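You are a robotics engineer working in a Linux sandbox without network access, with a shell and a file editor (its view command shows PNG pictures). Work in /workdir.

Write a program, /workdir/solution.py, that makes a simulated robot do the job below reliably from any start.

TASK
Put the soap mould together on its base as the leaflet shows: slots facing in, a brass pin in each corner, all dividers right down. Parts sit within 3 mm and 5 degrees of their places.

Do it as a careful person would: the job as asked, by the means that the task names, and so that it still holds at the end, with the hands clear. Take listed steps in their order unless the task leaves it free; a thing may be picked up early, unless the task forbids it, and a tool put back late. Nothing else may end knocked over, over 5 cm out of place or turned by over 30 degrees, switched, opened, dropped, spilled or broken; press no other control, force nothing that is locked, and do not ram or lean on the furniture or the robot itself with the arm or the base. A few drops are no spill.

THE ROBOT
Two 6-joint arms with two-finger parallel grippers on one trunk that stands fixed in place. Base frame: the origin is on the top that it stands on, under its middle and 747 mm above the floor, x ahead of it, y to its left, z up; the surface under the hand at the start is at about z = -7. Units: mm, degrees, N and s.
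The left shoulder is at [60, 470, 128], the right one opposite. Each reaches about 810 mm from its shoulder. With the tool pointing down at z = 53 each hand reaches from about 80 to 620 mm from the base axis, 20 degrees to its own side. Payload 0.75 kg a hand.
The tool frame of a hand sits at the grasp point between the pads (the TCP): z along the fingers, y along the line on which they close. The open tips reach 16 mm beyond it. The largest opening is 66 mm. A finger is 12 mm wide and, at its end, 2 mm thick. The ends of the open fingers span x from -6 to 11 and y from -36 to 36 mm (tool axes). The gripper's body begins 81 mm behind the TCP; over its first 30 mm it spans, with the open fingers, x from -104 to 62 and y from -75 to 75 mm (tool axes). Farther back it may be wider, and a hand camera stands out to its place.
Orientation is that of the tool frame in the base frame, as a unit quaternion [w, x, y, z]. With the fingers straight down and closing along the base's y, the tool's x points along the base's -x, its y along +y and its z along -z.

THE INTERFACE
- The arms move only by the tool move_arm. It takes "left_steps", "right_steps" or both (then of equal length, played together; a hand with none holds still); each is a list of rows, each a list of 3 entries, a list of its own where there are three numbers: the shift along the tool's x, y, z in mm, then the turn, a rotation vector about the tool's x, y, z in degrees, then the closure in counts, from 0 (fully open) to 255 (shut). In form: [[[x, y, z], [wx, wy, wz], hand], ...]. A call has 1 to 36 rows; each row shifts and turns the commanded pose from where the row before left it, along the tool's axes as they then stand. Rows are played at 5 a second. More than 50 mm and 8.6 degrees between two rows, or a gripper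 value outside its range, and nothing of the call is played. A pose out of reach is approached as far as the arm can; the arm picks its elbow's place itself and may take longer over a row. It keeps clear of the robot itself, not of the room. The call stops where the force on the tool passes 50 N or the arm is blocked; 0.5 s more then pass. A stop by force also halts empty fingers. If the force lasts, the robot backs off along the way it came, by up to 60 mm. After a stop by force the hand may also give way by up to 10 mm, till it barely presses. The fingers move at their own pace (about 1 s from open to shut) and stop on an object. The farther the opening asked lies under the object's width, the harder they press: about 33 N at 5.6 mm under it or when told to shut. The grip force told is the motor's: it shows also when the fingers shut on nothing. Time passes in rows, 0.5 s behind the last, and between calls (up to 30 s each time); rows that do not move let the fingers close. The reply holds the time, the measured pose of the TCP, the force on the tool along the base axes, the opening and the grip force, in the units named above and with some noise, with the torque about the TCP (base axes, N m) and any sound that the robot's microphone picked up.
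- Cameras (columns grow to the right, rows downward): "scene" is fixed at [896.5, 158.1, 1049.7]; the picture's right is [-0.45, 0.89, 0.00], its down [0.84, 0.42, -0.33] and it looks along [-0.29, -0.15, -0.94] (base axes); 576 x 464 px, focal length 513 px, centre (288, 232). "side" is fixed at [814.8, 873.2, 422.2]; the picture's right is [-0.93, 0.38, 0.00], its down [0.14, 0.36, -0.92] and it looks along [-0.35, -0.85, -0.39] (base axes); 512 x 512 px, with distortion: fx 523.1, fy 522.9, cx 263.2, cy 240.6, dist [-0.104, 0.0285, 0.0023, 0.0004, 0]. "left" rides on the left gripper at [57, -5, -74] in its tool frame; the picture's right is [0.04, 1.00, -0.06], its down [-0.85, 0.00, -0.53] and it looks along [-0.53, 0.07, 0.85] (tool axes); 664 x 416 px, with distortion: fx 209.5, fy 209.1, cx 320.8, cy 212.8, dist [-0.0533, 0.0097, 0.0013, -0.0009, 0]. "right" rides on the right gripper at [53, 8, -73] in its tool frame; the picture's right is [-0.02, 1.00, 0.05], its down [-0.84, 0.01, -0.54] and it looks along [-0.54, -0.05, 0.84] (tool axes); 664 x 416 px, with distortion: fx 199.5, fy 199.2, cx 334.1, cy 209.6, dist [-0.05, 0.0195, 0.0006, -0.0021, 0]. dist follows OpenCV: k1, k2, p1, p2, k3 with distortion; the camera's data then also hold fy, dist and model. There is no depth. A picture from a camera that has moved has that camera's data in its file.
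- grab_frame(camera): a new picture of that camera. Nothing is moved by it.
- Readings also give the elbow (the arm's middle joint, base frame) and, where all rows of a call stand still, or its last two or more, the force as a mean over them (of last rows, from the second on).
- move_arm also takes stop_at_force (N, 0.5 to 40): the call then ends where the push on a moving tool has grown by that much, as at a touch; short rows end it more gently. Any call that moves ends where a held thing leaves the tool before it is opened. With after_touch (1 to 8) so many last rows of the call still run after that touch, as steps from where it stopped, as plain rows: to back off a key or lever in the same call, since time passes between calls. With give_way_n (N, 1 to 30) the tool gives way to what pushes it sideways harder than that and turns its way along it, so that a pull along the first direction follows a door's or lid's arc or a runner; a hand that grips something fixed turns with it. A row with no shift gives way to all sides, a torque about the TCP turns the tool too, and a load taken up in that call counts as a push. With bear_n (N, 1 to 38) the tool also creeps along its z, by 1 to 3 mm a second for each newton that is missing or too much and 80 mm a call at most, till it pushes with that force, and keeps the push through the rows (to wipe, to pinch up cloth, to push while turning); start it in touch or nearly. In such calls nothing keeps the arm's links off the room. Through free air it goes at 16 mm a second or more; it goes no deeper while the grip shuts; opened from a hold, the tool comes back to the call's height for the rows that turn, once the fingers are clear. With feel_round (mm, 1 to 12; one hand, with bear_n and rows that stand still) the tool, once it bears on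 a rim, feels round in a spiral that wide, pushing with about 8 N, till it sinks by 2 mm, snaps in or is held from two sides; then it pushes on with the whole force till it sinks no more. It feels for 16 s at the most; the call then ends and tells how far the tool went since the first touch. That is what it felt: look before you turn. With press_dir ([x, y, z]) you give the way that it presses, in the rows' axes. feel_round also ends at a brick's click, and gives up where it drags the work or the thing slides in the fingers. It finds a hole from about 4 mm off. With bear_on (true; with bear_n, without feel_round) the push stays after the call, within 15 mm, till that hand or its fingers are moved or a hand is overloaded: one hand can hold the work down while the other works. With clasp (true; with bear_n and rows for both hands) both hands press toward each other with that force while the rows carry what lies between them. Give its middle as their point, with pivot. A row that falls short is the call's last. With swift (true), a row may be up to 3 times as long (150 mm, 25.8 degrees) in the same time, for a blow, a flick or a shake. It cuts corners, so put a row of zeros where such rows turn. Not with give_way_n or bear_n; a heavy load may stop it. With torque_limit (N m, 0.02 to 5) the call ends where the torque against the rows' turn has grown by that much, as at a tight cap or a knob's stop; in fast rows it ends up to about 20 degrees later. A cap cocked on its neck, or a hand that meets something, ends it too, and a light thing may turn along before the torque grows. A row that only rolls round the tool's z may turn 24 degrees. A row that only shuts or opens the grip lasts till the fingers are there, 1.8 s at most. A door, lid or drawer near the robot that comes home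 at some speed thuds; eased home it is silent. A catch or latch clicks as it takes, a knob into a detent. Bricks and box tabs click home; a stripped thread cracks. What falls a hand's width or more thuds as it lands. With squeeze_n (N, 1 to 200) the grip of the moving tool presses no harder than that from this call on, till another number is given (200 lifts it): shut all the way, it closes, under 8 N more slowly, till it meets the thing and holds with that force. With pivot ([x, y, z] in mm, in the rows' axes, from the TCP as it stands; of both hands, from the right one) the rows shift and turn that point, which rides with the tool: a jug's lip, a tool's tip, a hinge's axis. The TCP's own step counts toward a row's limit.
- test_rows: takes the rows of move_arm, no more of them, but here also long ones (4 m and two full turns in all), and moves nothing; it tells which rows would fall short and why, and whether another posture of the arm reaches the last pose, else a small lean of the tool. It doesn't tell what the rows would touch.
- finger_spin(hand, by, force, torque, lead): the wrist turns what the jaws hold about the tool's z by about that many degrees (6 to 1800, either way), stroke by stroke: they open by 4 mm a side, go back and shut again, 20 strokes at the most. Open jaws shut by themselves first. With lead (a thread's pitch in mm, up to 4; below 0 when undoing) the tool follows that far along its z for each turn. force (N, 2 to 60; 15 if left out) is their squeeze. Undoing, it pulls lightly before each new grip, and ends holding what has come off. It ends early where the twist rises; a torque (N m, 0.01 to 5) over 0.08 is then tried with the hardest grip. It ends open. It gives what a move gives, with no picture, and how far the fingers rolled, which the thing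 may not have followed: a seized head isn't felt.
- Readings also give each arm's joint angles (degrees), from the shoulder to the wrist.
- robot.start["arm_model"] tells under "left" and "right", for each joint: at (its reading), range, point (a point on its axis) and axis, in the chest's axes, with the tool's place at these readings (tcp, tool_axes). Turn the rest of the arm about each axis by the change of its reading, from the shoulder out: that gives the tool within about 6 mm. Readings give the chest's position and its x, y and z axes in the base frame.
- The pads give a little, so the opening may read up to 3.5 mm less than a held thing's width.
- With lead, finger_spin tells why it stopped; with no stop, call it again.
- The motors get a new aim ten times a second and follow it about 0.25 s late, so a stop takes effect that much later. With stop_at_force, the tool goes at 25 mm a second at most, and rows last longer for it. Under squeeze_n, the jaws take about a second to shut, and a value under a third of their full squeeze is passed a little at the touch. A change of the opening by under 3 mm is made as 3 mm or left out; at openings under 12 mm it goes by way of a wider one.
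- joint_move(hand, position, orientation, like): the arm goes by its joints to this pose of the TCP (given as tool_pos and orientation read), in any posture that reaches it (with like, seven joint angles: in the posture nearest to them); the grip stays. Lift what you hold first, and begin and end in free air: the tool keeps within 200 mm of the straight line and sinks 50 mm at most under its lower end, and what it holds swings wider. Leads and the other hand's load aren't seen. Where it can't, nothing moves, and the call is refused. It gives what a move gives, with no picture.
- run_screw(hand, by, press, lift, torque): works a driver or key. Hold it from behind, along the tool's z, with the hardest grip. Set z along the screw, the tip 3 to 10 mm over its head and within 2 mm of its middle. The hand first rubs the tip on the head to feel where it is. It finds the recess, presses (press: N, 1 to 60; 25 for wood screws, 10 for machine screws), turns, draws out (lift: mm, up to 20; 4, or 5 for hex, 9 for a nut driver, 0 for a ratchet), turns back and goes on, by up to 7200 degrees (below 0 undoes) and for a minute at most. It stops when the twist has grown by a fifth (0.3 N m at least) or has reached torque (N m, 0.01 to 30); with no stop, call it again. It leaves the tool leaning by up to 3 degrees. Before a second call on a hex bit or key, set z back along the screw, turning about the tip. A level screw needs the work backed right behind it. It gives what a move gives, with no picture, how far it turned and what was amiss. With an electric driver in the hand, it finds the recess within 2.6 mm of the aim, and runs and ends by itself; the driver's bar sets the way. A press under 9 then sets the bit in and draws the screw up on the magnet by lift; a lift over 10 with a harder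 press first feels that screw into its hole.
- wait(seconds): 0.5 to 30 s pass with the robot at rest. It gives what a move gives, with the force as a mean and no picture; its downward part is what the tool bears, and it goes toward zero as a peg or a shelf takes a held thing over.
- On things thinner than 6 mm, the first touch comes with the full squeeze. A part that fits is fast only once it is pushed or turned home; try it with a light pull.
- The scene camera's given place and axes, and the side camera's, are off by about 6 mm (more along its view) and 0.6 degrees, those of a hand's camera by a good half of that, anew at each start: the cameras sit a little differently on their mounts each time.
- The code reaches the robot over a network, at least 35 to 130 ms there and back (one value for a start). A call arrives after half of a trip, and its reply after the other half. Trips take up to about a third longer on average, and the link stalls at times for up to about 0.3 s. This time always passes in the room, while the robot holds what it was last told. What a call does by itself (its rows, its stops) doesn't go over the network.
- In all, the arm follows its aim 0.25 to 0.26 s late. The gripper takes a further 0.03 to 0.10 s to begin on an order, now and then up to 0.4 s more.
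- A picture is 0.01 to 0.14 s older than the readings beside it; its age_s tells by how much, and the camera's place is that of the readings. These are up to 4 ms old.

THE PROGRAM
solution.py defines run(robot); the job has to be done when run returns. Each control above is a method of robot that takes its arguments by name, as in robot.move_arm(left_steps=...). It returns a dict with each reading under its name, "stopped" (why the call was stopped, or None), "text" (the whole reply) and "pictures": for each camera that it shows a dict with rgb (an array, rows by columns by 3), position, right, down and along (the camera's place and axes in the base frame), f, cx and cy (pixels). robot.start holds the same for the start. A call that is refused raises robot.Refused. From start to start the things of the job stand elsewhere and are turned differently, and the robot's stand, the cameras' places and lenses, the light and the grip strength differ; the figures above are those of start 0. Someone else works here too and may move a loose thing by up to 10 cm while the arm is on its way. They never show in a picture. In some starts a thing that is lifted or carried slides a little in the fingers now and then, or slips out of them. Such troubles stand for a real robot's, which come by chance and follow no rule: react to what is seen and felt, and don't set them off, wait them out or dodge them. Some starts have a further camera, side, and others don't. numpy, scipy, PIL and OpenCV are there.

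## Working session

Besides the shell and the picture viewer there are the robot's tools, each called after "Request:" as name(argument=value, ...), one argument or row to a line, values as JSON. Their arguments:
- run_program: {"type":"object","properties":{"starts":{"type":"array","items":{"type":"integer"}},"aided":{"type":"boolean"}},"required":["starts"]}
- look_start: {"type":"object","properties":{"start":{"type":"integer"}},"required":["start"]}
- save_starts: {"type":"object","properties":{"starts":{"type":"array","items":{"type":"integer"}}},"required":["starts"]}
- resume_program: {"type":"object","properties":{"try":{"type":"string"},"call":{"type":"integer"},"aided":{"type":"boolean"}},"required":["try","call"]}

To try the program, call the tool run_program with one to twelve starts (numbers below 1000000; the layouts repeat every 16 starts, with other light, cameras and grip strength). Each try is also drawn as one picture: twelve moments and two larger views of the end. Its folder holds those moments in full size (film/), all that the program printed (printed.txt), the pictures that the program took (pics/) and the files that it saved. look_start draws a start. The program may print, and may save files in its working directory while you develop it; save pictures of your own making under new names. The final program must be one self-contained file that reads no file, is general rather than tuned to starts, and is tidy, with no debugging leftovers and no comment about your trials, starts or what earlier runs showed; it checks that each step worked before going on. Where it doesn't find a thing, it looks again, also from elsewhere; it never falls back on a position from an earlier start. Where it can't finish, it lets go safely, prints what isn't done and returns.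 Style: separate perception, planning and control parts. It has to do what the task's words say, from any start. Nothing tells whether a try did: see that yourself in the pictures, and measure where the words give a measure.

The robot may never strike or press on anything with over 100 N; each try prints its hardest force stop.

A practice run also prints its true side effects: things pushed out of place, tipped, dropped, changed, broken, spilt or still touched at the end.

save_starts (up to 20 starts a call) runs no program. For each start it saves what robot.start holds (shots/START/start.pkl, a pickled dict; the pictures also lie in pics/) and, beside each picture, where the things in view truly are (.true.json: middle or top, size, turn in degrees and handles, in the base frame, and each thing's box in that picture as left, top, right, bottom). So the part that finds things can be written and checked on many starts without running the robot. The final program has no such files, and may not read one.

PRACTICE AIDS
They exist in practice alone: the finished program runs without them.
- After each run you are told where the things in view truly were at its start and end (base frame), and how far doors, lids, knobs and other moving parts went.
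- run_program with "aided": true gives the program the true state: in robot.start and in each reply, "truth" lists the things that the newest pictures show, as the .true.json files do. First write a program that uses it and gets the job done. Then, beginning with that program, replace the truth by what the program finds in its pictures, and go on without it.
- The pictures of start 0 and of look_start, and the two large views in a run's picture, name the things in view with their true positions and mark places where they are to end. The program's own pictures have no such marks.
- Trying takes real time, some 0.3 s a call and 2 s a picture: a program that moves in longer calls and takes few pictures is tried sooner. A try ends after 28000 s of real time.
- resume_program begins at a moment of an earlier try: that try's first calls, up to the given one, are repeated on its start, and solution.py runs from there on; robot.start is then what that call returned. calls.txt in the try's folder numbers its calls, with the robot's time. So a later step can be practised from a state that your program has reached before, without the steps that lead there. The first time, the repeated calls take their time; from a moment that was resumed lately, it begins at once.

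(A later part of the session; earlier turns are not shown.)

```bash
cd /workdir; cat src/g_planning2.py
```

```text
# ======================================================================================================
# Planning: which hand takes which part how, and where it changes hands
# ======================================================================================================

HANDOVER_COST, DETOUR_COST = 1.6, 2.5
BACK_OFF, NARROW = 60.0, 5.0


def pinch(x, z, lean, flip, shallow=0.0):
    """The tool's pose in a part's frame, with the pads on its two faces at x and z."""
    return shift(x, 0, z) @ turn('y', lean) @ turn('z', flip) @ POINTING_DOWN @ move(-PAD - shallow * UP)


def symmetries(kind):
    return turn('z', np.arange(0, 360, 10) if kind == PIN else [0, 180] if kind in DIVIDERS else [0])


def opening_for(width, slack):
    return np.minimum(width + slack, FULL_OPENING)


def resemblance(poses, pose):
    return np.exp(-length((poses - pose)[..., :3, :] / (0.5, 0.5, 0.5, 10)).sum(-1) / 2)


def backed_off(grasps, distance=BACK_OFF):
    """Grasp poses drawn back from the part, along the fingers and somewhat more across the part."""
    return move(-distance * unit(grasps[..., :3, 2] * (0.5, 1, 1))) @ grasps


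@dataclass
class Grasps:
    """Ways to hold a part."""

    poses: np.ndarray  # of the tool, in the part's frame
    widths: np.ndarray
    slacks: np.ndarray  # how much wider the fingers come down
    costs: np.ndarray
    seating: np.ndarray  # the extra costs for seating the part so

    def __getitem__(self, index):
        return Grasps(*(column[index] for column in vars(self).values()))

    def clash(self, other):
        """For each pair of grasps, the cost of two hands having them at once."""
        mine, theirs = (apply(g.poses, HAND_BALLS[:, :3]).astype(np.float32) for g in (self, other))
        room = np.array([gap((hand, HAND_BALLS[:, 3]), (theirs, HAND_BALLS[:, 3])) for hand in mine])
        return 0.65 * tightness(room, 14, 40)


def grasp_families(kind, scale):
    """Groups of grasps: poses, the width, the slack, the cost and the cost of seating."""
    def sweep(low, high, step=10):
        leans = np.arange(low, high + 1, step)
        return combinations(np.unique(np.r_[leans, -leans]), (0, 180))

    def mirrored(places):
        return sorted({(k * x * scale, z * scale, cost) for x, z, cost in places for k in (1, -1)})

    if kind == PIN:
        lean, flip = sweep(0, 120)
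        blind = np.interp(lean * np.where(flip, -1, 1), (-80, -70, 10, 20, 50, 60), (2.5, 0, 0, 0.4, 0.4, 0))
        for shallow in (0, 3):
            yield (pinch(0, HEAD_MIDDLE * scale, lean, flip, shallow), 2 * HEAD_RADIUS * scale, 8, 0.2 * shallow,
                   (lean / 70) ** 2 + blind)
            for z in (14, 28, 42):
                by_shank = pinch(0, z * scale, *sweep(60, 165, 15), shallow + 0.5)
                yield by_shank, 5.6 * scale, 8, 0.2 + 0.1 * shallow, np.inf
        endwise = pinch(0, HEAD_MIDDLE * scale, 90, np.array([90, 270]), 7.1 + 2.8 * scale)
        yield endwise, (PIN_TOP - PIN_NECK) * scale, 8, 1.5, np.inf
        return
    _, half, top = np.multiply(SLABS[kind], scale)
    spots = {LONG_WALL: [(0, 31, 0), (45, 31, 0.6)], SHORT_WALL: [(13, 31, 0), (42, 31, 0.5)],
             LONG_DIVIDER: [(0, 29, 0), (45, 29, 0.4), (88, 29, 1.3)],
             CROSS_DIVIDER: [(0, 48, 0), (38, 31, 0.6)]}[kind]
    lean, flip = sweep(0, 60)
    for x, z, cost in mirrored(spots):
        yield pinch(x, z, lean, flip), 2 * half, 14, cost, (lean / 70) ** 2
    hemmed_in = {LONG_DIVIDER: [(45, 37, 4), (105, 37, 5)], CROSS_DIVIDER: [(0, 55, 3.5), (38, 37, 4), (58, 37, 4.5)]}
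    for x, z, cost in mirrored(hemmed_in.get(kind, [])):
        yield pinch(x, z, *sweep(0, 20, 20)), 2 * half, NARROW, cost, np.inf
    spots = [(28, 0, 0.3), (43, 0, 0.6), (60, 0, 1.2)] if kind == CROSS_DIVIDER else spots
    ways = [(90, 0), (-90, 0)] if kind in WALLS else [(90, 5), (90, 1), (75, 0), (105, 0)]
    for (x, _, cost), (roll, shallow) in itertools.product(mirrored(spots), ways):
        edgewise = turn('x', roll) @ pinch(x, 0, *sweep(0, 66 if kind in WALLS else 44, 22), shallow)
        yield shift(z=top / 2) @ edgewise, top, 8, 1 + cost + shallow / 8 + (roll % 90 > 0) / 2, np.inf


def all_grasps(kind, world):
    """The grasps in which the hand touches the part with its pads alone."""
    rows = [(poses, *(np.broadcast_to(value, len(poses)) for value in rest))
            for poses, *rest in grasp_families(kind, world.scale)]
    grasps = Grasps(*(np.concatenate(column) for column in zip(*rows)))
    room = np.array([[world.shapes[kind].distance(apply(pose, points)).min() for points in hand_points(round(w + 5))]
                     for pose, w in zip(grasps.poses, grasps.widths)])
    return grasps[(room > (1, 8)).all(1)]


def approach_costs(arm, tools, widths, slack, terrain, lift):
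    """The cost of coming straight down to each of these tool poses, with the fingers so much wider."""
    costs = reach(arm, tools, lift, terrain) + np.where(tools[..., 2, 2] < -0.25, 0, np.inf)
    openings = opening_for(widths, slack)
    for width, opening in set(zip(widths, openings)):
        chosen = np.isfinite(costs) & (widths == width) & (openings == opening)
        costs[chosen] += in_batches(partial(terrain.crowding, width=width, opening=opening), tools[chosen], 200)
    return costs


class Transfers:
    """The ways in which one kind of part can get from where it lies into its seats."""

    def __init__(self, kind, world, arms):
        self.kind, self.world, self.arms = kind, world, arms
        self.grasps, self.turns = all_grasps(kind, world), symmetries(kind)
        self.lift, self.overshoot = ENTRY[kind] * world.scale + 14, shift(z=-6 * (kind in DIVIDERS))
        x, z, yaw, pitch, roll = combinations((390, 450), (170, 220), np.arange(0, 360, 20),
                                              (-70, -35, 0, 35, 70), (-90, -45, 0, 45, 90))
        self.meetings = (shift(x, 0, world.table + z) @ turn('z', yaw) @ turn('y', pitch) @ turn('x', roll)
                         @ move(-world.shapes[kind].centre))
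        self.meeting_costs = z / 1000 + (kind != PIN) * ((pitch / 100) ** 2 + (roll / 150) ** 2)
        self.skyline = Terrain(world.table + 95, world.of_kind(LEAFLET))
        self.offers = [self.offer_costs(arm, self.grasps) for arm in arms]
        chances = np.exp(-10 * self.offers[0]).T @ np.exp(-10 * self.offers[1])
        with np.errstate(divide='ignore'):
            passing = HANDOVER_COST + self.grasps.clash(self.grasps) - np.minimum(np.log(chances) / 10, 0)
        self.passing = [passing, passing.T]

    def offer_costs(self, arm, grasps):
        """For each meeting place and grasp, the cost of a hand being there and backing off."""
        def at(meetings):
            near, far = (arm.linkage.joints(meetings[:, None] @ g) for g in (grasps.poses, backed_off(grasps.poses)))
            costs = strain(near) + strain(far) + np.where(np.abs(near - far).max(-1) < 30, 0, np.inf)
            easy = np.isfinite(costs)
            centres, radii = balls(arm, near[easy])
            costs[easy] += np.where(self.skyline.headroom(centres - np.outer(radii, UP), 45) > 10, 0, np.inf)
            return costs

        return in_batches(at, self.meetings, 100) + self.meeting_costs[:, None] / 2

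    def showing_place(self, arm):
        """The tool pose in which a hand turns the side of what it holds toward the other arm; or None."""
        held = replace(arm.grasp, poses=inverse(arm.load.local))[None]
        tools, watcher = self.meetings @ held.poses, self.arms[1 - self.arms.index(arm)]
        toward = unit((watcher.linkage.shoulder - tools[:, :3, 3]) * (1, 1, 0))
        costs = self.offer_costs(arm, held)[:, 0] - 3 * np.abs(np.sum(tools[:, :3, 1] * toward, 1))
        return tools[costs.argmin()] if np.isfinite(costs.min()) else None

    def pick_costs(self, arm, part, terrain):
        """For each of the part's symmetries and each grasp, the cost of picking it up."""
        tools = part.pose @ self.turns[:, None] @ self.grasps.poses
        slant = angle_between(tools[..., :3, 2], -UP)
        askew = np.abs(90 - angle_between(tools[..., :3, 1], UP))
        costs = approach_costs(arm, tools, self.grasps.widths, self.grasps.slacks, terrain, 35)
        return costs + self.grasps.costs + (slant / 80) ** 2 + (askew / 35) ** 2

    def seat_costs(self, arm, grasps, seats, terrain):
        """For each seat, symmetry and grasp, the cost of putting the part in."""
        places = np.array([seat.pose for seat in seats])
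        tools = self.overshoot @ places[:, None, None] @ self.turns[:, None] @ grasps.poses
        able = np.isfinite(grasps.seating)
        costs = np.full(tools.shape[:3], np.inf)
        costs[..., able] = approach_costs(arm, tools[:, :, able], grasps.widths[able], 8, terrain, self.lift)
        return 1.5 * costs + grasps.seating

    def to_go(self, final):
        """For each hand and grasp, the least cost up to the end, by way of up to three handovers."""
        costs = final
        for _ in range(3):
            costs = [np.minimum(final[k], (self.passing[k] + self.grasps.costs + costs[1 - k]).min(1)) for k in (0, 1)]
        return costs

    def to_hold(self, part, terrain):
        """For each hand and grasp, the least cost of coming to hold a part so."""
        picked = costs = [self.pick_costs(arm, part, terrain).min(0) for arm in self.arms]
        for _ in range(2):
            costs = [np.minimum(picked[k], (self.passing[k] + costs[1 - k]).min(1) + self.grasps.costs) for k in (0, 1)]
        return costs

    def remaining(self, seats, given_up=()):
        """The costs up to the end and the obstacles. A grasp that barely does, or was given up before, costs more."""
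        terrain, final = surroundings(self.world, *self.world.loose(self.kind), *[seat.occupant for seat in seats]), []
        for arm in self.arms:
            costs = np.sort(self.seat_costs(arm, self.grasps, seats, terrain), 1)
            doubt = sum(2 * resemblance(self.grasps.poses, pose) for holder, pose in given_up if holder is arm)
            final.append(np.minimum(costs[:, 2 if self.kind == PIN else 0], costs[:, 0] + 3).min(0) + doubt)
        return self.to_go(final), terrain

    def laying_costs(self):
        """For each grasp, the cost of leaving the part on the table."""
        if self.kind != PIN:
            return np.minimum(self.grasps.seating, 3)
        slant = np.abs(angle_between(self.grasps.poses[:, :3, 2], UP) - 90)
        return np.where(slant < 45, (slant / 45) ** 2, np.inf)

    def best_pick(self, parts, seats, obstacles=None):
        """The cheapest way to pick up one of these parts for one of these seats, or for putting it down again."""
        onward = self.remaining(seats)[0] if seats else [self.laying_costs()] * 2
        options = []
        for part in parts:
            terrain = Terrain(self.world.table, [body for body in obstacles or self.world.bodies if body is not part])
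            for arm, rest in zip(self.arms, onward):
                costs = self.pick_costs(arm, part, terrain) + rest
                for failed in part.failed_picks:
                    costs += 1.5 * resemblance(part.pose @ self.turns[:, None] @ self.grasps.poses, failed)
                k, g = np.unravel_index(costs.argmin(), costs.shape)
                options.append(Pick(costs[k, g], arm, part, self.turns[k], self.grasps[g]))
        return min(options, key=lambda option: option.cost)

    def next_move(self, arm, seats):
        """What to do with the part in a hand: seat it, or pass it to the other hand."""
        other = 1 - self.arms.index(arm)
        held = replace(arm.grasp, poses=inverse(arm.load.local))[None]
        onward, terrain = self.remaining(seats, arm.load.given_up)
        direct = np.min([self.seat_costs(arm, replace(held, poses=shift(z=short) @ held.poses), seats, terrain)[..., 0]
                         + short / 3 for short in (0, 2.5)], 0)
        passing = (self.offer_costs(arm, held) + self.offers[other] + held.clash(self.grasps)
                   + HANDOVER_COST + self.grasps.costs + onward[other])
        for index in np.argsort(passing, axis=None)[:60]:
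            m, g = np.unravel_index(index, passing.shape)
            if passing[m, g] >= direct.min():
                break
            taker, grasp = self.arms[other], self.grasps[g]
            giving = arm.linkage.joints(self.meetings[m] @ held.poses[0])
            taking = taker.linkage.joints(self.meetings[m] @ grasp.poses)
            waiting = self.meetings[m] @ backed_off(grasp.poses)
            if (gap(balls(arm, giving), balls(taker, taking)) > 13
                    and route(taker, waiting, terrain, loaded_balls(arm, giving))[1] > 15):
                return Handover(arm, taker, self.meetings[m], grasp)
        s, k = np.unravel_index(direct.argmin(), direct.shape)
        return Seating(arm, seats[s], self.turns[k]) if np.isfinite(direct[s, k]) else None


Pick = namedtuple('Pick', 'cost arm part turn grasp')
Handover = namedtuple('Handover', 'giver taker meeting grasp')
Seating = namedtuple('Seating', 'arm seat turn')


def wedging_pick(world, transfer, part):
    """The pick of a part with barely opened fingers, whose tips ease any loose fellow of it aside."""
    fellows = world.loose(part.kind)
    obstacles = [Node(body.kind, shift(z=-10 * (body in fellows)) @ body.pose, body.shape)
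                 for body in world.bodies if body is not part]
    plan = transfer.best_pick([part], world.free_seats(part.kind), obstacles)
    return plan._replace(grasp=replace(plan.grasp, slacks=NARROW))


def next_pick(world, transfers, kind):
    """The pick that does most for a kind of part: of one for its seat or a better place, or of what is in its way."""
    parts, seats = world.loose(kind), world.free_seats(kind)
    for choice, limit in ((list(filter(world.precarious, parts)), 3 * DETOUR_COST), (parts, DETOUR_COST)):
        if choice and (plan := transfers[kind].best_pick(choice, seats)).cost < limit:
            return plan
    options = [(plan.cost, plan)]
    for part in [part for part in parts if part.moves < 2]:
        plan = transfers[kind].best_pick([part], [])
        options.append((plan.cost + DETOUR_COST + HANDOVER_COST + 3 * (kind != PIN), plan))
    for part in parts if kind == CROSS_DIVIDER else []:
        plan = wedging_pick(world, transfers[kind], part)
        options.append((plan.cost + 3 * DETOUR_COST, plan))
    clearing = [transfers[slab.kind].best_pick([slab], []) for slab in world.loose(*SLABS) if slab.kind != kind]
    clearing = {plan.part: plan for plan in clearing if np.isfinite(plan.cost) and plan.part.moves < 2}
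    unhindered = transfers[kind].best_pick(parts, seats, [body for body in world.bodies if body not in clearing])
    hand = apply(unhindered.part.pose @ unhindered.turn @ unhindered.grasp.poses, HAND_BALLS[:, :3])
    for slab, plan in clearing.items():
        room = np.min(slab.shape.distance(apply(inverse(slab.pose), hand)) - HAND_BALLS[:, 3])
        if room < 25:
            options.append((unhindered.cost + DETOUR_COST + 1 + plan.cost / 10 + room / 20, plan))
    return min(options, key=lambda option: option[0])[1]


def walled_in(world, base_pose):
    """The obstacles that will be there once the walls stand on the base in this pose."""
    return world.of_kind(WALL_BOARD, PIN_BOARD, LEAFLET) + [Node(BASE, base_pose, world.base.shape)] + [
        Node(seat.kind, base_pose @ seat.local, world.shapes[seat.kind]) for seat in world.seats if seat.kind in WALLS]


def early_pick(world, transfer, base_pose):
    """The pick of a pin that the walls would put out of reach, if there is one."""
    for pin in [pin for pin in world.loose(PIN) if not pin.moves and not leaning(pin, 1)]:
        now, later = (transfer.best_pick([pin], [], bodies) for bodies in (world.bodies, walled_in(world, base_pose)))
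        if now.cost + DETOUR_COST < later.cost:
            return now
    return None


def touches_on(point):
    """Tool poses that set the shut fingertips down on a point, and the cost of leaning so."""
    lean, bearing, roll = combinations((0, 12, 24, 36, 48), np.arange(0, 360, 20), (90, 270))
    return (move(point) @ turn('z', bearing) @ turn('y', lean) @ turn('z', roll - bearing) @ POINTING_DOWN
            @ shift(-PAD[0], 0, -FINGERTIP)), lean / 30


def pushing_place(seat, arms):
    """An arm, the seat and the tool's pose on the part, for pressing it down near its higher end; or None."""
    part, world = seat.occupant, seat.world
    half, _, top = SLABS.get(seat.kind, (0, 0, PIN_TOP))
    touches, leans = touches_on(np.multiply((np.sign(part.pose[2, 0]) * min(half, 45), 0, top), world.scale))
    terrain = surroundings(world, part)
    costs = [approach_costs(arm, part.pose @ touches, 0 * leans, 0, terrain, 35) + leans for arm in arms]
    a, k = np.unravel_index(np.argmin(costs), np.shape(costs))
    return (arms[a], seat, touches[k]) if np.isfinite(costs[a][k]) else None


def free_pulls(part, world, terrain):
    """Shifts that a lying part can make without running into anything, each with a cost for where it ends."""
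    bearing, distance = combinations(heading(part.pose) + np.arange(0, 360, 15), (20, 45, 80, 120, 160))
    pulls = turn('z', bearing)[:, :3, 0] * distance[:, None]
    points = apply(part.pose, part.shape.edge_points[0][::3]) + 3 * UP
    room = terrain.headroom(points + np.linspace(0, 1, 12)[:, None, None] * pulls[:, None, None], 0)
    free = (room.min(1) > np.minimum(room[:, 0] - 1, 0)) & (world.outside(part.centre + pulls) < 30)
    costs = (distance / 120 + np.abs(length(part.centre + pulls - SHOULDERS[:, None]).min(0) - 380) / 150
             + sum(terrain.headroom(points + pulls[:, None], margin) < 0 for margin in (7, 15, 25)))
    return [(pulls[k], costs[k]) for k in np.argsort(costs) if free[k]]


def nudge_plan(part, world, transfer):
    """An arm, a lying part, a touch on it and the pull that takes it to where it can be picked up; or None."""
    terrain, seats, options = surroundings(world, part), world.free_seats(part.kind), []
    others = [body for body in world.bodies if body is not part]
    touches, leans = touches_on(apply(part.pose, 22 * UP) + part.shape.high[1] * UP)
    for pull, cost in free_pulls(part, world, terrain)[:24]:
        picking = transfer.best_pick([Body(part.kind, move(pull) @ part.pose, part.shape)], seats, others).cost
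        cost += min(picking, 14 - length(pull) / 40)
        for arm in transfer.arms:
            costs = sum(approach_costs(arm, move(k * pull) @ touches, 0 * leans, 0, terrain, 35) for k in (0, 0.5, 1))
            k = np.argmin(costs + leans)
            options.append((costs[k] + leans[k] + cost, arm, part, touches[k], pull))
    cost, *best = min(options, key=lambda option: option[0], default=[np.inf])
    return best if np.isfinite(cost) else None


def resting_poses(part, scale):
    """How a held part can be left on a level face at the origin: the best way first, and last just as it hangs."""
    corners = apply(POINTING_DOWN @ part.local, part.shape.corners)
    foot = np.r_[corners[:, :2].mean(0), min(corners[:, 2].min(), -FINGERTIP)]
    hanging = turn('z', [0, 180]) @ move(-foot) @ POINTING_DOWN @ part.local
    if part.kind == PIN:
        lying = shift(-PIN_TOP / 2 * scale, 0, 2.4 * scale) @ turn('y', 83)
        return [lying @ turn('z', np.arange(0, 360, 30)), hanging]
    upright, flat, _ = postures(part.kind, scale)
    return [upright.poses, flat.poses[0] @ turn('z', [0, 180]), hanging]


def free_spot(arm, world, transfer):
    """A clear place on the table, between the things and the robot, for leaving the held part on; or None."""
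    part = arm.load
    obstacles = [body for body in world.of_kind(*SEATS) if body is not part] + walled_in(world, world.base.pose)
    terrain = Terrain(world.table, obstacles)
    x, y, yaw = combinations(np.arange(220, 700, 20), np.arange(-650, 650, 20), np.arange(0, 360, 30))
    spots = shift(x, y, world.table) @ turn('z', yaw)
    feet = apply(spots, np.outer(np.linspace(-0.5, 0.5, 9), (np.max(part.shape.high - part.shape.low), 0, 0)) + UP)
    outside = world.outside(feet).max(1)
    from_robot = np.min([length(feet - foot).min(1) for foot in (*SHOULDERS, np.zeros(3))], 0)
    costs = (outside.clip(0) / 60 + tightness(from_robot, 170, 270)
             + sum(0.4 * (terrain.headroom(feet, margin) < 0) for margin in (45, 60)))
    for pin in world.loose(PIN):
        costs += np.clip(2 - length(feet - pin.centre).min(1) / 60, 0, 2)
    clear = (outside < 70) & np.isfinite(costs) & (terrain.headroom(feet, 32) > 0)
    for rests in resting_poses(part, world.scale):
        poses = (spots[clear, None] @ rests).reshape(-1, 4, 4)
        tools, widths = poses @ inverse(part.local), np.full(len(poses), arm.grasp.widths)
        total = np.repeat(costs[clear], len(rests)) + approach_costs(arm, tools, widths, 14, terrain, 50)
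        total += np.abs(tools[:, 2, 1]) + 2 * (terrain.headroom(apply(tools, HAND_BALLS[7:, :3]), 60) < 0)
        if np.isfinite(total).any():
            good = distinct(np.repeat(spots[clear], len(rests), 0), total.min() + 1 - total, 8, 30)
            choices = [Body(part.kind, pose, part.shape) for pose in poses[good]]
            return transfer.best_pick(choices, world.free_seats(part.kind), obstacles).part.pose
    return None


# ======================================================================================================
# Planning: drawing the base and the pin board into reach
# ======================================================================================================

MOST_SHIFT, MOST_TURN, GYRATION = 40.0, 22.0, 120.0
Drag = namedtuple('Drag', 'arm stand grasp width poses')


def dragged(pose, grasps, pulls):
    """The poses that a thing on the table runs through when a point of it is pulled along a straight line."""
    poses = [np.broadcast_to(pose, grasps.shape)]
    for _ in range(5):
        lever = np.cross(UP, (poses[-1] @ grasps - poses[-1])[:, :3, 3])
        swing = np.sum(lever * pulls / 5, 1) / (GYRATION ** 2 + length(lever) ** 2)
        poses.append(move(pulls / 5 - lever * swing[:, None]) @ poses[-1] @ turn('z', np.degrees(swing)))
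    return np.stack(poses[1:], 1)


def has_room(stand, poses, terrain, margin):
    """Whether the base or a board is clear of other things in each of these poses."""
    edges = stand.shape.edge_points[0]
    footprint = edges[edges[:, 2] < stand.shape.low[2] + 3][::3]
    return in_batches(lambda batch: terrain.headroom(apply(batch, footprint), margin) > 0, poses, 200)


def board_drag(world, arms):
    """The drag, by a pair of its clips, that brings the pin board's far end closest to an arm; or None."""
    board, scale = world.pin_board, world.scale
    arm = min(arms, key=lambda arm: length(arm.linkage.shoulder - board.centre))
    x, y, lean, flip, bearing, share = combinations(*CLIPS, (-20, 0, 20), (0, 180), range(120, 241, 15), (0.6, 0.8, 1))
    grasps, width = shift(x * scale, y * scale) @ turn('z', 90) @ pinch(0, 10, lean, flip), 16 * scale
    paths = dragged(board.pose, grasps, (board.pose @ turn('z', bearing))[:, :3, 0] * share[:, None] * MOST_SHIFT)
    ends, others = paths[:, -1], surroundings(world, board, *world.on_board, *world.of_kind(PIN))
    costs = (approach_costs(arm, board.pose @ grasps, np.full(len(x), width), 11, surroundings(world, board), 30)
             + reach(arm, ends @ grasps, 30, others) + np.where(has_room(board, ends, others, 3), 0, np.inf)
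             + length(apply(ends, PIN_STOCK.mean(0)) - arm.linkage.shoulder) / 8 + np.abs(lean) / 50 + x / 100)
    k = costs.argmin()
    return Drag(arm, board, grasps[k], width, paths[k]) if np.isfinite(costs[k]) and not board.moves else None


class BaseMover:
    """Finds the pose, close to the base's own, in which the seats are easiest to reach, and drags toward it."""

    OUT_OF_REACH = 25.0

    def __init__(self, world, arms, transfers, home):
        self.world, self.arms, self.home = world, arms, home
        self.terrain = surroundings(world, *world.mould, *[arm.load for arm in arms])
        self.options, built = [], world.mould
        for transfer in transfers:
            seats = world.free_seats(transfer.kind)
            self.options += [self.seat_options(transfer, seat, holding, Terrain(world.table, built))
                             for holding in [self.holding_costs(transfer)] for seat in seats]
            built += [Node(seat.kind, seat.pose, world.shapes[seat.kind]) for seat in seats]
        for self.most_shift in (MOST_SHIFT, 75.0, 120.0):
            self.target = self.best_pose()
            if self.seat_costs(self.target[None]).max(initial=0) < self.OUT_OF_REACH:
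                break

    def holding_costs(self, transfer):
        parts = self.world.loose(transfer.kind)
        costs = [transfer.to_hold(part, surroundings(self.world, *parts)) for part in parts]
        return np.min(costs + [np.full((2, len(transfer.grasps.poses)), 6)], 0)

    @staticmethod
    def seat_options(transfer, seat, holding, terrain):
        """The tool poses, in the base's frame, that fill a seat, their costs for each arm, and the lift."""
        able = np.isfinite(transfer.grasps.seating)
        grasps, turns = transfer.grasps[able], transfer.turns[::3 if seat.kind == PIN else 1]
        tools = seat.local @ turns[:, None] @ grasps.poses
        width = grasps.widths[0]
        crowding = terrain.crowding(transfer.overshoot @ seat.world.base.pose @ tools, width, width + 8)
        costs = 1.5 * crowding + grasps.seating + holding[:, None, able]
        return tools[np.isfinite(crowding)], costs[:, np.isfinite(crowding)], transfer.lift

    def seat_costs(self, poses):
        """For each free seat and each pose of the base, the cost of filling the seat."""
        return np.reshape([[(1.5 * reach(arm, poses[:, None] @ tools, lift, self.terrain) + cost).min(
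            1, initial=self.OUT_OF_REACH) for arm, cost in zip(self.arms, costs)]
            for tools, costs, lift in self.options], (-1, 2, len(poses))).min(1)

    def costs(self, poses):
        return in_batches(lambda batch: self.seat_costs(batch).sum(0), poses, 40)

    def distance(self, poses, pose):
        turned = np.radians(wrap(heading(poses) - heading(pose)))
        return np.hypot(length((poses - pose)[..., :2, 3]), GYRATION * turned)

    def excess(self, poses):
        """How much of the allowed shift or turn is used up."""
        return np.maximum(length((poses - self.home)[..., :2, 3]) / self.most_shift,
                          np.abs(wrap(heading(poses) - heading(self.home))) / MOST_TURN)

    def clear(self, poses, margin):
        return has_room(self.world.base, poses, self.terrain, margin)

    def best_pose(self):
        steps = np.linspace(-0.97, 0.97, 9)
        x, y, yaw = combinations(steps * self.most_shift, steps * self.most_shift, steps * MOST_TURN)
        poses = shift(x, y) @ self.home @ turn('z', yaw)
        poses = poses[(self.excess(poses) <= 1) & (x <= 10) & (self.clear(poses, 8) | (self.excess(poses) < 0.01))]
        nearness = np.exp(-(self.distance(poses[:, None], poses) / 11) ** 2)
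        return poses[(nearness @ self.costs(poses) / nearness.sum(1) + self.distance(poses, self.home) / 60).argmin()]

    def good_enough(self):
        now, best = self.costs(np.array([self.world.base.pose, self.target]))
        return self.excess(self.world.base.pose) < 1.08 and now < best + 2.5

    def next_drag(self):
        """The drag, by the base's rim, that comes closest to the target; or None."""
        base, scale = self.world.base.pose, self.world.scale
        side, along, lean, flip = combinations(range(4), np.linspace(-1, 1, 9), (-35, -20, 0, 20, 35), (0, 180))
        grasps = (turn('z', 90 * side) @ shift(0, np.where(side % 2, 135.5, 88.5) * scale)
                  @ pinch(along * np.where(side % 2, 66, 115) * scale, 7 + np.abs(lean) / 25, lean, flip))
        best, least = None, self.distance(base, self.target) - 2
        terrain = surroundings(self.world, self.world.base, *[arm.load for arm in self.arms])
        for arm in [arm for arm in self.arms if not arm.load]:
            costs = 8 * approach_costs(arm, base @ grasps, np.full(len(grasps), 11), 11, terrain, 30)
            g, x, y = combinations(np.flatnonzero(np.isfinite(costs)), *[np.arange(-15, 16, 7.5)] * 2)
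            paths = dragged(base, grasps[g], (self.target @ grasps[g] - base @ grasps[g])[:, :3, 3] * (1, 1, 0)
                            + np.c_[x, y, 0 * x])
            ends = paths[:, -1]
            costs = (costs[g] + np.abs(lean[g]) / 12 + 8 * reach(arm, ends @ grasps[g], 30, self.terrain)
                     + self.distance(ends, self.target) + 60 * np.maximum(self.excess(ends) - 1, 0)
                     + 3 * np.sum(~self.clear(paths, 2), 1))
            if costs.min(initial=np.inf) < least:
                k = costs.argmin()
                least, best = costs[k], Drag(arm, self.world.base, grasps[g[k]], 10 * scale, paths[k])
        return best
```

```bash
cd /workdir; cat src/i_skills.py src/j_job.py
```

```text
class Hands:
    """What the two arms can do together."""

    def __init__(self, world, arms, eyes):
        self.world, self.arms, self.eyes = world, arms, eyes

    def other(self, arm):
        return self.arms[1 - self.arms.index(arm)]

    def terrain(self):
        return surroundings(self.world, *[arm.load for arm in self.arms])

    def route(self, arm, goal, terrain=None):
        other = self.other(arm)
        return route(arm, goal, terrain or self.terrain(), loaded_balls(other, other.joints))

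    def go(self, arm, goal, terrain=None):
        arm.travel(self.route(arm, goal, terrain)[0])
        if arm.load is not None:
            arm.check_load()

    def park(self, arm, terrain=None):
        goal = arm.linkage.tool(raised(arm, arm.linkage.joints(parked(arm)), self.world.table + 110))
        if arm.miss(goal) > 40:
            self.go(arm, goal, terrain)

    def look_from(self, arm, tool, terrain):
        """A picture from a pose, or from as near to it as the arm gets."""
        with suppress(Trouble):
            self.go(arm, tool, terrain)
        return self.eyes.of(arm)

    def neighbours(self, part):
        near = [body for body in self.world.of_kind(*SLABS) if length(body.centre - part.centre) < 150]
        return [body for body in self.world.stands + near if body is not part]

    def pick(self, arm, part, grasp):
        def look(spread, arrived=False):
            seen = self.eyes.watch([arm], self.neighbours(part), at_rest(part, spread), arrived=arrived)
            part.confirm(seen.subject, 0.3 if arrived else 0.2)

        def over(height):
            tool = part.pose @ grasp.poses
            return move(height * unit(UP - tool[2, 1] * tool[:3, 1])) @ tool

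        self.park(self.other(arm))
        arm.opening = opening_for(grasp.widths, 30)
        self.go(arm, shift(z=35) @ over(0))
        look(2.5, True)
        part.failed_picks.append(over(0))
        arm.opening = opening_for(grasp.widths, grasp.slacks)
        arm.settle(over(18 if part.kind == PIN else 26))
        look(1)
        arm.settle(over(15 if part.kind == PIN else 24))
        tips = hand_points(round(arm.opening))[0]
        grounded = surroundings(self.world).headroom(apply(over(0), tips[tips[:, 2] > PAD[2]]), 0) < 2
        arm.slide(over(-(1.2 if part.kind == PIN else 3) * grounded), 6, False)
        if arm.miss(over(0)) > 1.5 and not grounded:
            arm.slide(over(0), 6, False)
        if arm.miss(over(0)) > 6:
            raise Trouble(f'something is in the way of the {part.kind}')
        arm.take(part, grasp)
        arm.rise(60)
        arm.check_load()
        part.failed_picks.pop()
        self.check_grip(arm)

    def check_grip(self, arm):
        """Looks at a part that has just been taken. A hand sees it edge on, so a big turn is in doubt."""
        part, before = arm.load, arm.load.local
        self.eyes.watch([arm], [part], in_grip(arm))
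        part.in_doubt = length(to_twist(inverse(before) @ part.local)[3:]) > 8

    def show(self, arm, tool):
        """Lets the other hand see from the side how a part lies in the fingers."""
        part = arm.load
        self.park(self.other(arm))
        self.go(arm, tool)
        onlookers = self.post_watcher(arm, [part.pose], [part.shape.low, part.shape.high])
        self.eyes.watch(onlookers, self.world.mould, in_grip(arm, 1.5 * GRIP_SPREAD), arrived=True)

    def hand_over(self, giver, taker, meeting, grasp):
        part = giver.load

        def look(arrived=False):
            giver.check_load()
            seen = self.eyes.watch([giver, taker], [part], in_grip(giver, 1.5 * GRIP_SPREAD), arrived=arrived)
            part.confirm(seen.subject, 0.15)

        self.park(taker)
        self.go(giver, meeting @ inverse(part.local))
        taker.opening = opening_for(grasp.widths, 22)
        self.go(taker, part.pose @ backed_off(grasp.poses))
        look(True)
        taker.settle(part.pose @ backed_off(grasp.poses, 28), 1.5)
        look()
        taker.settle(part.pose @ grasp.poses, 1.2)
        giver.check_load()
        held = inverse(part.local)
        taker.take(part, grasp)
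        part.given_up.append((giver, held))
        giver.let_go(18)
        giver.slide(giver.tool.pose @ inverse(held) @ backed_off(held), 12)
        self.park(giver)
        self.check_grip(taker)

    def post_watcher(self, worker, poses, points, bearing=0):
        """Brings the free hand to where it sees the work; gives the hands that can look."""
        watcher, terrain = self.other(worker), self.terrain()
        watcher.opening = FULL_OPENING
        for tool in lookouts(watcher, worker, poses, np.array(points), terrain, bearing)[:12]:
            corners, room = self.route(watcher, tool, terrain)
            if room > 20:
                watcher.travel(corners)
                return [worker, watcher]
        return [worker]

    def watch_mould(self, arms, seat, subject, arrived=False):
        mould = [body for body in self.world.mould if body is not subject.node]
        others = [in_place(guide) for guide in seat.guides] + [on_table(self.world.base, 0.6, 0.2)]
        seen = self.eyes.watch(arms, mould, subject, others, arrived)
        self.world.base.confirm(seen.anchors, 0.4 if arrived else 0.3)
        subject.node.confirm(seen.subject, 0.15)
        if seat.kind == SHORT_WALL or (seat.kind == PIN and arrived):
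            for guide in seat.guides:
                guide.occupant.confirm(standing(seen.outlines, guide.occupant), 0.31)

    def insert(self, arm, seat):
        """Takes a held part right down into its seat while the other hand watches, and lets go."""
        part, onlookers = arm.load, []
        insertion = Insertion(arm, seat, partial(self.watch_mould, onlookers, seat))
        post = partial(self.post_watcher, arm, seat.pose @ shift(z=np.array([1, 0, 1]) * ENTRY[seat.kind] + (0, 0, 35)),
                       seat.ends * (1, 1, 0))
        self.park(self.other(arm))
        self.go(arm, insertion.arrival)
        if seat.kind == PIN and arm.tries:
            self.watch_mould(post(90), seat, in_grip(arm, WRENCHED), True)
        onlookers += post()
        insertion.run()
        arm.let_go()
        arm.rise(40)
        self.watch_mould(onlookers, seat, in_seat(part))
        if seat.occupant is part:
            part.ride_on(self.world.base)
        self.park(self.other(arm))

    def push_down(self, arm, seat, touch):
        """Presses a seated part home with the shut fingers."""
        part = seat.occupant
        self.park(self.other(arm))
        arm.opening = 0
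        self.go(arm, shift(z=25) @ part.pose @ touch)
        self.watch_mould([arm], seat, in_seat(part), True)
        arm.settle(shift(z=7) @ part.pose @ touch)
        arm.slide(shift(z=-3 - seat.misfit(part).above) @ part.pose @ touch, 2.5, False)
        arm.press(np.outer([4, 8, 12, 15, 15, 15, 8, 2], -UP))
        part.pose = shift(z=min(0, (arm.tool.pose - part.pose @ touch)[2, 3])) @ part.pose
        arm.rise(40)

    def nudge(self, arm, part, touch, pull):
        """Bears on a lying part with the shut fingers and slides it along."""
        self.park(self.other(arm))
        arm.opening = 0
        self.go(arm, shift(z=25) @ touch)
        arm.settle(shift(z=6) @ touch, 2)
        part.moves += 1
        arm.haul(move(np.linspace(0 * pull, pull, 2 + int(length(pull) / 18)) - 6 * UP) @ touch)
        part.pose = move((arm.tool.pose - touch)[:3, 3] * (1, 1, 0)) @ part.pose
        arm.rise(50)
        part.confirm(self.eyes.watch([arm], self.world.stands, on_table(part, 6, 6, 2)).subject, 0.5)

    def put_down(self, arm, pose):
        part = arm.load
        self.go(arm, shift(z=30) @ pose @ inverse(part.local))
        self.eyes.watch([arm], self.world.stands, in_grip(arm), arrived=True)
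        arm.settle(shift(z=6) @ pose @ inverse(part.local))
        arm.slide(shift(z=-2) @ pose @ inverse(part.local), 2, False)
        arm.relax()
        arm.let_go(14)
        part.pose = shift(z=pose[2, 3] - part.pose[2, 3]) @ part.pose
        arm.rise(45)
        part.confirm(self.eyes.watch([arm], self.world.stands, on_table(part, 1.5, 1, 0.5)).subject, 0.35)

    def drag(self, arm, stand, grasp, width, poses):
        """Pinches the base or a board and draws it over the table, with all that rests on it."""
        steps = inverse(stand.pose) @ poses
        riders = self.world.on_board if stand.kind == PIN_BOARD else []

        def look(shift_spread, turn_spread):
            seen = self.eyes.watch([arm], self.world.stands, on_table(stand, shift_spread, turn_spread))
            for part, place in zip(riders, places):
                part.pose = stand.pose @ place
            stand.confirm(seen.subject, 0.27)

        places = [inverse(stand.pose) @ part.pose for part in riders]
        self.park(self.other(arm))
        arm.opening = width + 12
        self.go(arm, shift(z=30) @ stand.pose @ grasp)
        look(3, 1)
        arm.settle(shift(z=11) @ stand.pose @ grasp)
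        arm.slide(shift(z=-2) @ stand.pose @ grasp, 4, False)
        arm.grip(0)
        if arm.holds(width):
            held = inverse(stand.pose) @ arm.tool.pose
            stand.moves += 1
            arm.haul(stand.pose @ steps @ held)
            stand.pose = stand.pose @ steps[-1]
            stand.pose = move((arm.tool.pose - stand.pose @ held)[:3, 3] * (1, 1, 0)) @ stand.pose
        arm.let_go(10)
        arm.rise(70)
        look(7, 4)

# ======================================================================================================
# The job
# ======================================================================================================

MOST_SETBACKS = 14


class Job:
    """Surveys the table, then builds the mould part by part and takes stock after every setback."""

    def __init__(self, robot):
        self.world = World()
        self.arms = [Arm(robot, side) for side in ('left', 'right')]
        self.eyes = Eyes(robot, self.world, self.arms)
        self.hands = Hands(self.world, self.arms, self.eyes)
        self.transfers = {}
        self.focus = np.zeros(3)
        self.base_home, self.ready, self.inspected = None, False, False

    def unknown_terrain(self):
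        """The obstacles while a part may stand anywhere."""
        loads = [arm.load for arm in self.arms]
        return Terrain(self.world.table + 75, [body for body in self.world.bodies if body not in loads])

    def overviews(self):
        """Pictures of the whole table, one after the other: from the fixed camera, then from the raised hands."""
        yield self.eyes.scene()
        yield self.eyes.scene()
        for arm in self.arms:
            home = arm.joints
            high = raised(arm, home, self.world.table + 320)
            arm.travel([high])
            views = []
            for tool in overlooks(arm):
                arm.travel([arm.linkage.joints(tool)])
                views.append(self.eyes.of(arm))
            arm.travel([high, home])
            yield from views

    def calibration_views(self):
        views, terrain, boards = [], self.unknown_terrain(), self.world.of_kind(WALL_BOARD, PIN_BOARD)
        for arm in self.arms:
            board = min(boards, key=lambda board: length(board.centre - arm.linkage.shoulder))
            for target, count in ((board, 4), (self.world.base, 5)):
                for tool in calibration_poses(arm, target.centre, terrain, count):
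                    arm.opening = (FULL_OPENING, FULL_OPENING, 20)[len(views) % 3]
                    views.append(self.hands.look_from(arm, tool, terrain))
            self.hands.park(arm, terrain)
        return views

    def survey(self):
        """Finds the things on the table, and calibrates the arms and the cameras by them."""
        for arm in self.arms:
            arm.travel([arm.linkage.joints(parked(arm))])
        for _ in range(3):
            self.eyes.forget()
            if not any(map(self.eyes.find_stands, self.overviews())):
                continue
            before = self.eyes.clarity(self.eyes.scene())
            views, scene = self.calibration_views(), self.eyes.scene()
            unmoved = np.allclose(self.eyes.clarity(scene), before, rtol=0.2, atol=0.02)
            if unmoved and Calibration(self.world, self.arms, [scene], views).run():
                self.eyes.find_leaflet(scene)
                self.eyes.find_missing([scene] + views)
                self.transfers = {kind: Transfers(kind, self.world, self.arms) for kind in SEATS}
                self.base_home, self.focus = self.world.base.pose, self.world.pin_stock
                if any(map(self.world.missing, (*WALLS, LONG_DIVIDER))):
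                    self.focus = self.world.of_kind(WALL_BOARD)[0].centre
                return
        raise Trouble('the base, the boards and the leaflet cannot be made out')

    def look_around(self, target, count=3):
        arm = min(self.arms, key=lambda arm: (arm.load is not None, length(arm.linkage.shoulder - target)))
        terrain, views = self.unknown_terrain(), []
        self.hands.park(self.hands.other(arm), terrain)
        arm.opening = FULL_OPENING
        for tool in search_poses(arm, target, terrain, count):
            views.append(self.hands.look_from(arm, tool, terrain))
            self.eyes.register(views[-1])
        return views

    def withdraw(self):
        for arm in sorted(self.arms, key=lambda arm: -length(arm.tool.pose[:3, 3] - self.focus)):
            self.hands.park(arm, self.unknown_terrain())

    def take_stock(self):
        """Looks at where the work was, and then at other places for as long as a part is missing."""
        world = self.world
        self.withdraw()
        views = [self.eyes.scene()]
        if world.base in self.eyes.follow_stands(views[0]):
            self.base_home, self.ready = world.base.pose, False
        self.eyes.find_leaflet(views[0])
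        for target in (self.focus, world.pin_stock, *(body.centre for body in world.stands)):
            views += self.look_around(np.r_[target[:2], world.table + 20])
            self.eyes.review(views)
            if not any(map(world.missing, SEATS)):
                return
        world.letdowns.clear()

    def inspect(self, seats):
        """Measures how the parts in these seats sit."""
        parts = [seat.occupant for seat in seats]
        views = self.look_around(np.mean([part.centre for part in parts], 0), 4)
        for part in parts:
            self.eyes.inspect(views, part, in_seat(part))

    def make_ready(self):
        """Draws the base to where its seats are in reach, unless a pin has to be taken out of the way first."""
        world = self.world
        mover = BaseMover(world, self.arms, self.transfers.values(), self.base_home)
        plan = early_pick(world, self.transfers[PIN], world.base.pose if mover.good_enough() else mover.target)
        if plan:
            self.pick(plan)
            return
        self.focus = world.base.centre
        for _ in range(5):
            drag = None if mover.good_enough() else mover.next_drag()
            if drag is None:
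                break
            self.hands.drag(*drag)
        self.ready = True

    def fetch(self, kind):
        if not self.world.loose(kind):
            raise Trouble(f'no {kind} is seen')
        plan = next_pick(self.world, self.transfers, kind)
        if np.isfinite(plan.cost) or not self.bring_into_reach(plan.part):
            self.pick(plan)

    def bring_into_reach(self, part):
        """Slides a part that no hand can grip, or the board that it is at; tells whether there was a way to."""
        world, self.focus = self.world, part.centre
        if fallen(part) and part.moves < 4 and (nudge := nudge_plan(part, world, self.transfers[part.kind])):
            self.hands.nudge(*nudge)
        elif length(part.centre - world.pin_board.centre) < 260 and (drag := board_drag(world, self.arms)):
            self.hands.drag(*drag)
        else:
            return False
        return True

    def pick(self, plan):
        self.focus = plan.part.centre
        if not np.isfinite(plan.cost):
            self.world.forget(plan.part)
            raise Trouble(f'no {plan.part.kind} can be reached')
        plan.part.pose = plan.part.pose @ plan.turn
        self.hands.pick(plan.arm, plan.part, plan.grasp)

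    def put_away(self, arm):
        spot = free_spot(arm, self.world, self.transfers[arm.load.kind])
        if spot is None:
            raise Trouble(f'there is no room for the {arm.load.kind}')
        self.focus = spot[:3, 3]
        arm.load.moves += 1
        self.hands.put_down(arm, spot)

    def make_sure(self, arm):
        part = arm.load
        if (tool := self.transfers[part.kind].showing_place(arm)) is not None:
            self.hands.show(arm, tool)
        part.in_doubt = False

    def deliver(self, arm):
        """Takes the part in a hand one step further: into a seat, or to the other hand."""
        part = arm.load
        step = self.transfers[part.kind].next_move(arm, self.world.free_seats(part.kind))
        if isinstance(step, Seating):
            part.pose, self.focus = part.pose @ inverse(step.turn), step.seat.pose[:3, 3]
            self.hands.insert(arm, step.seat)
        elif isinstance(step, Handover):
            self.hands.hand_over(*step)
        else:
            self.put_away(arm)
            if part.moves > 2:
                raise Trouble(f'the {part.kind} cannot be brought to its place')

    def repair(self, seat):
        """Has a closer look at a part that seems not to sit right, and presses it home if need be."""
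        seat.repairs += 1
        self.inspect([seat])
        push = seat.faulty and pushing_place(seat, self.arms)
        if push:
            self.hands.push_down(*push)
            self.inspect([seat])

    def recover(self):
        for arm in self.arms:
            if arm.load is not None:
                self.focus, arm.load.in_doubt = arm.load.centre, True
                if not arm.holds(arm.grasp.widths):
                    self.world.bodies.remove(arm.load)
                    arm.let_go()
            elif not arm.opening:
                arm.let_go()
            arm.rise(40)
        self.take_stock()

    def advance(self):
        """Does the next thing that the mould needs; tells whether there was one."""
        kind = next(filter(self.world.free_seats, SEATS), None)
        holder = next((arm for arm in self.arms if arm.load), None)
        faulty = next((seat for seat in self.world.seats if seat.faulty and seat.repairs < 2), None)
        in_the_way = [part for part in self.world.mould if part.kind == SHORT_WALL and kind == LONG_WALL]
        if holder and holder.load.in_doubt:
            self.make_sure(holder)
        elif holder and holder.load.kind == kind:
            self.deliver(holder)
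        elif holder:
            self.put_away(holder)
        elif in_the_way:
            self.pick(self.transfers[SHORT_WALL].best_pick(in_the_way, []))
        elif faulty:
            self.repair(faulty)
        elif kind and not self.ready:
            self.make_ready()
        elif kind:
            self.fetch(kind)
        elif not self.inspected:
            self.inspected = True
            self.inspect(self.world.seats)
        else:
            return False
        return True

    def assemble(self):
        """Goes on until the mould is complete, or until one part has given too much trouble."""
        unsure, setbacks = any(map(self.world.missing, SEATS)), Counter()
        for _ in range(150):
            try:
                if unsure:
                    self.recover()
                elif not self.advance():
                    return
                unsure = False
            except Trouble as trouble:
                unsure = True
                setbacks[len(self.world.mould)] += 1
                if max(setbacks.values()) > MOST_SETBACKS:
                    raise
                print(f'Looking again: {trouble}.')

    def wind_up(self):
        """Lays down what is still held and takes the hands clear."""
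        for arm, _ in itertools.product(self.arms, range(2)):
            with suppress(Trouble):
                if arm.load is not None:
                    self.put_away(arm)
        with suppress(Trouble):
            self.withdraw()

    def undone(self):
        if not self.transfers:
            return ['the whole mould']
        return [f'a {seat.kind} ' + ('may not sit right' if seat.occupant else 'is not in its place')
                for seat in self.world.seats if seat.faulty or not seat.occupant]


def run(robot):
    job = Job(robot)
    try:
        job.survey()
        job.assemble()
    except Trouble as trouble:
        print(f'Giving up: {trouble}.')
    job.wind_up()
    print('Not done: ' + '; '.join(job.undone()) if job.undone() else 'The mould is assembled.')
```

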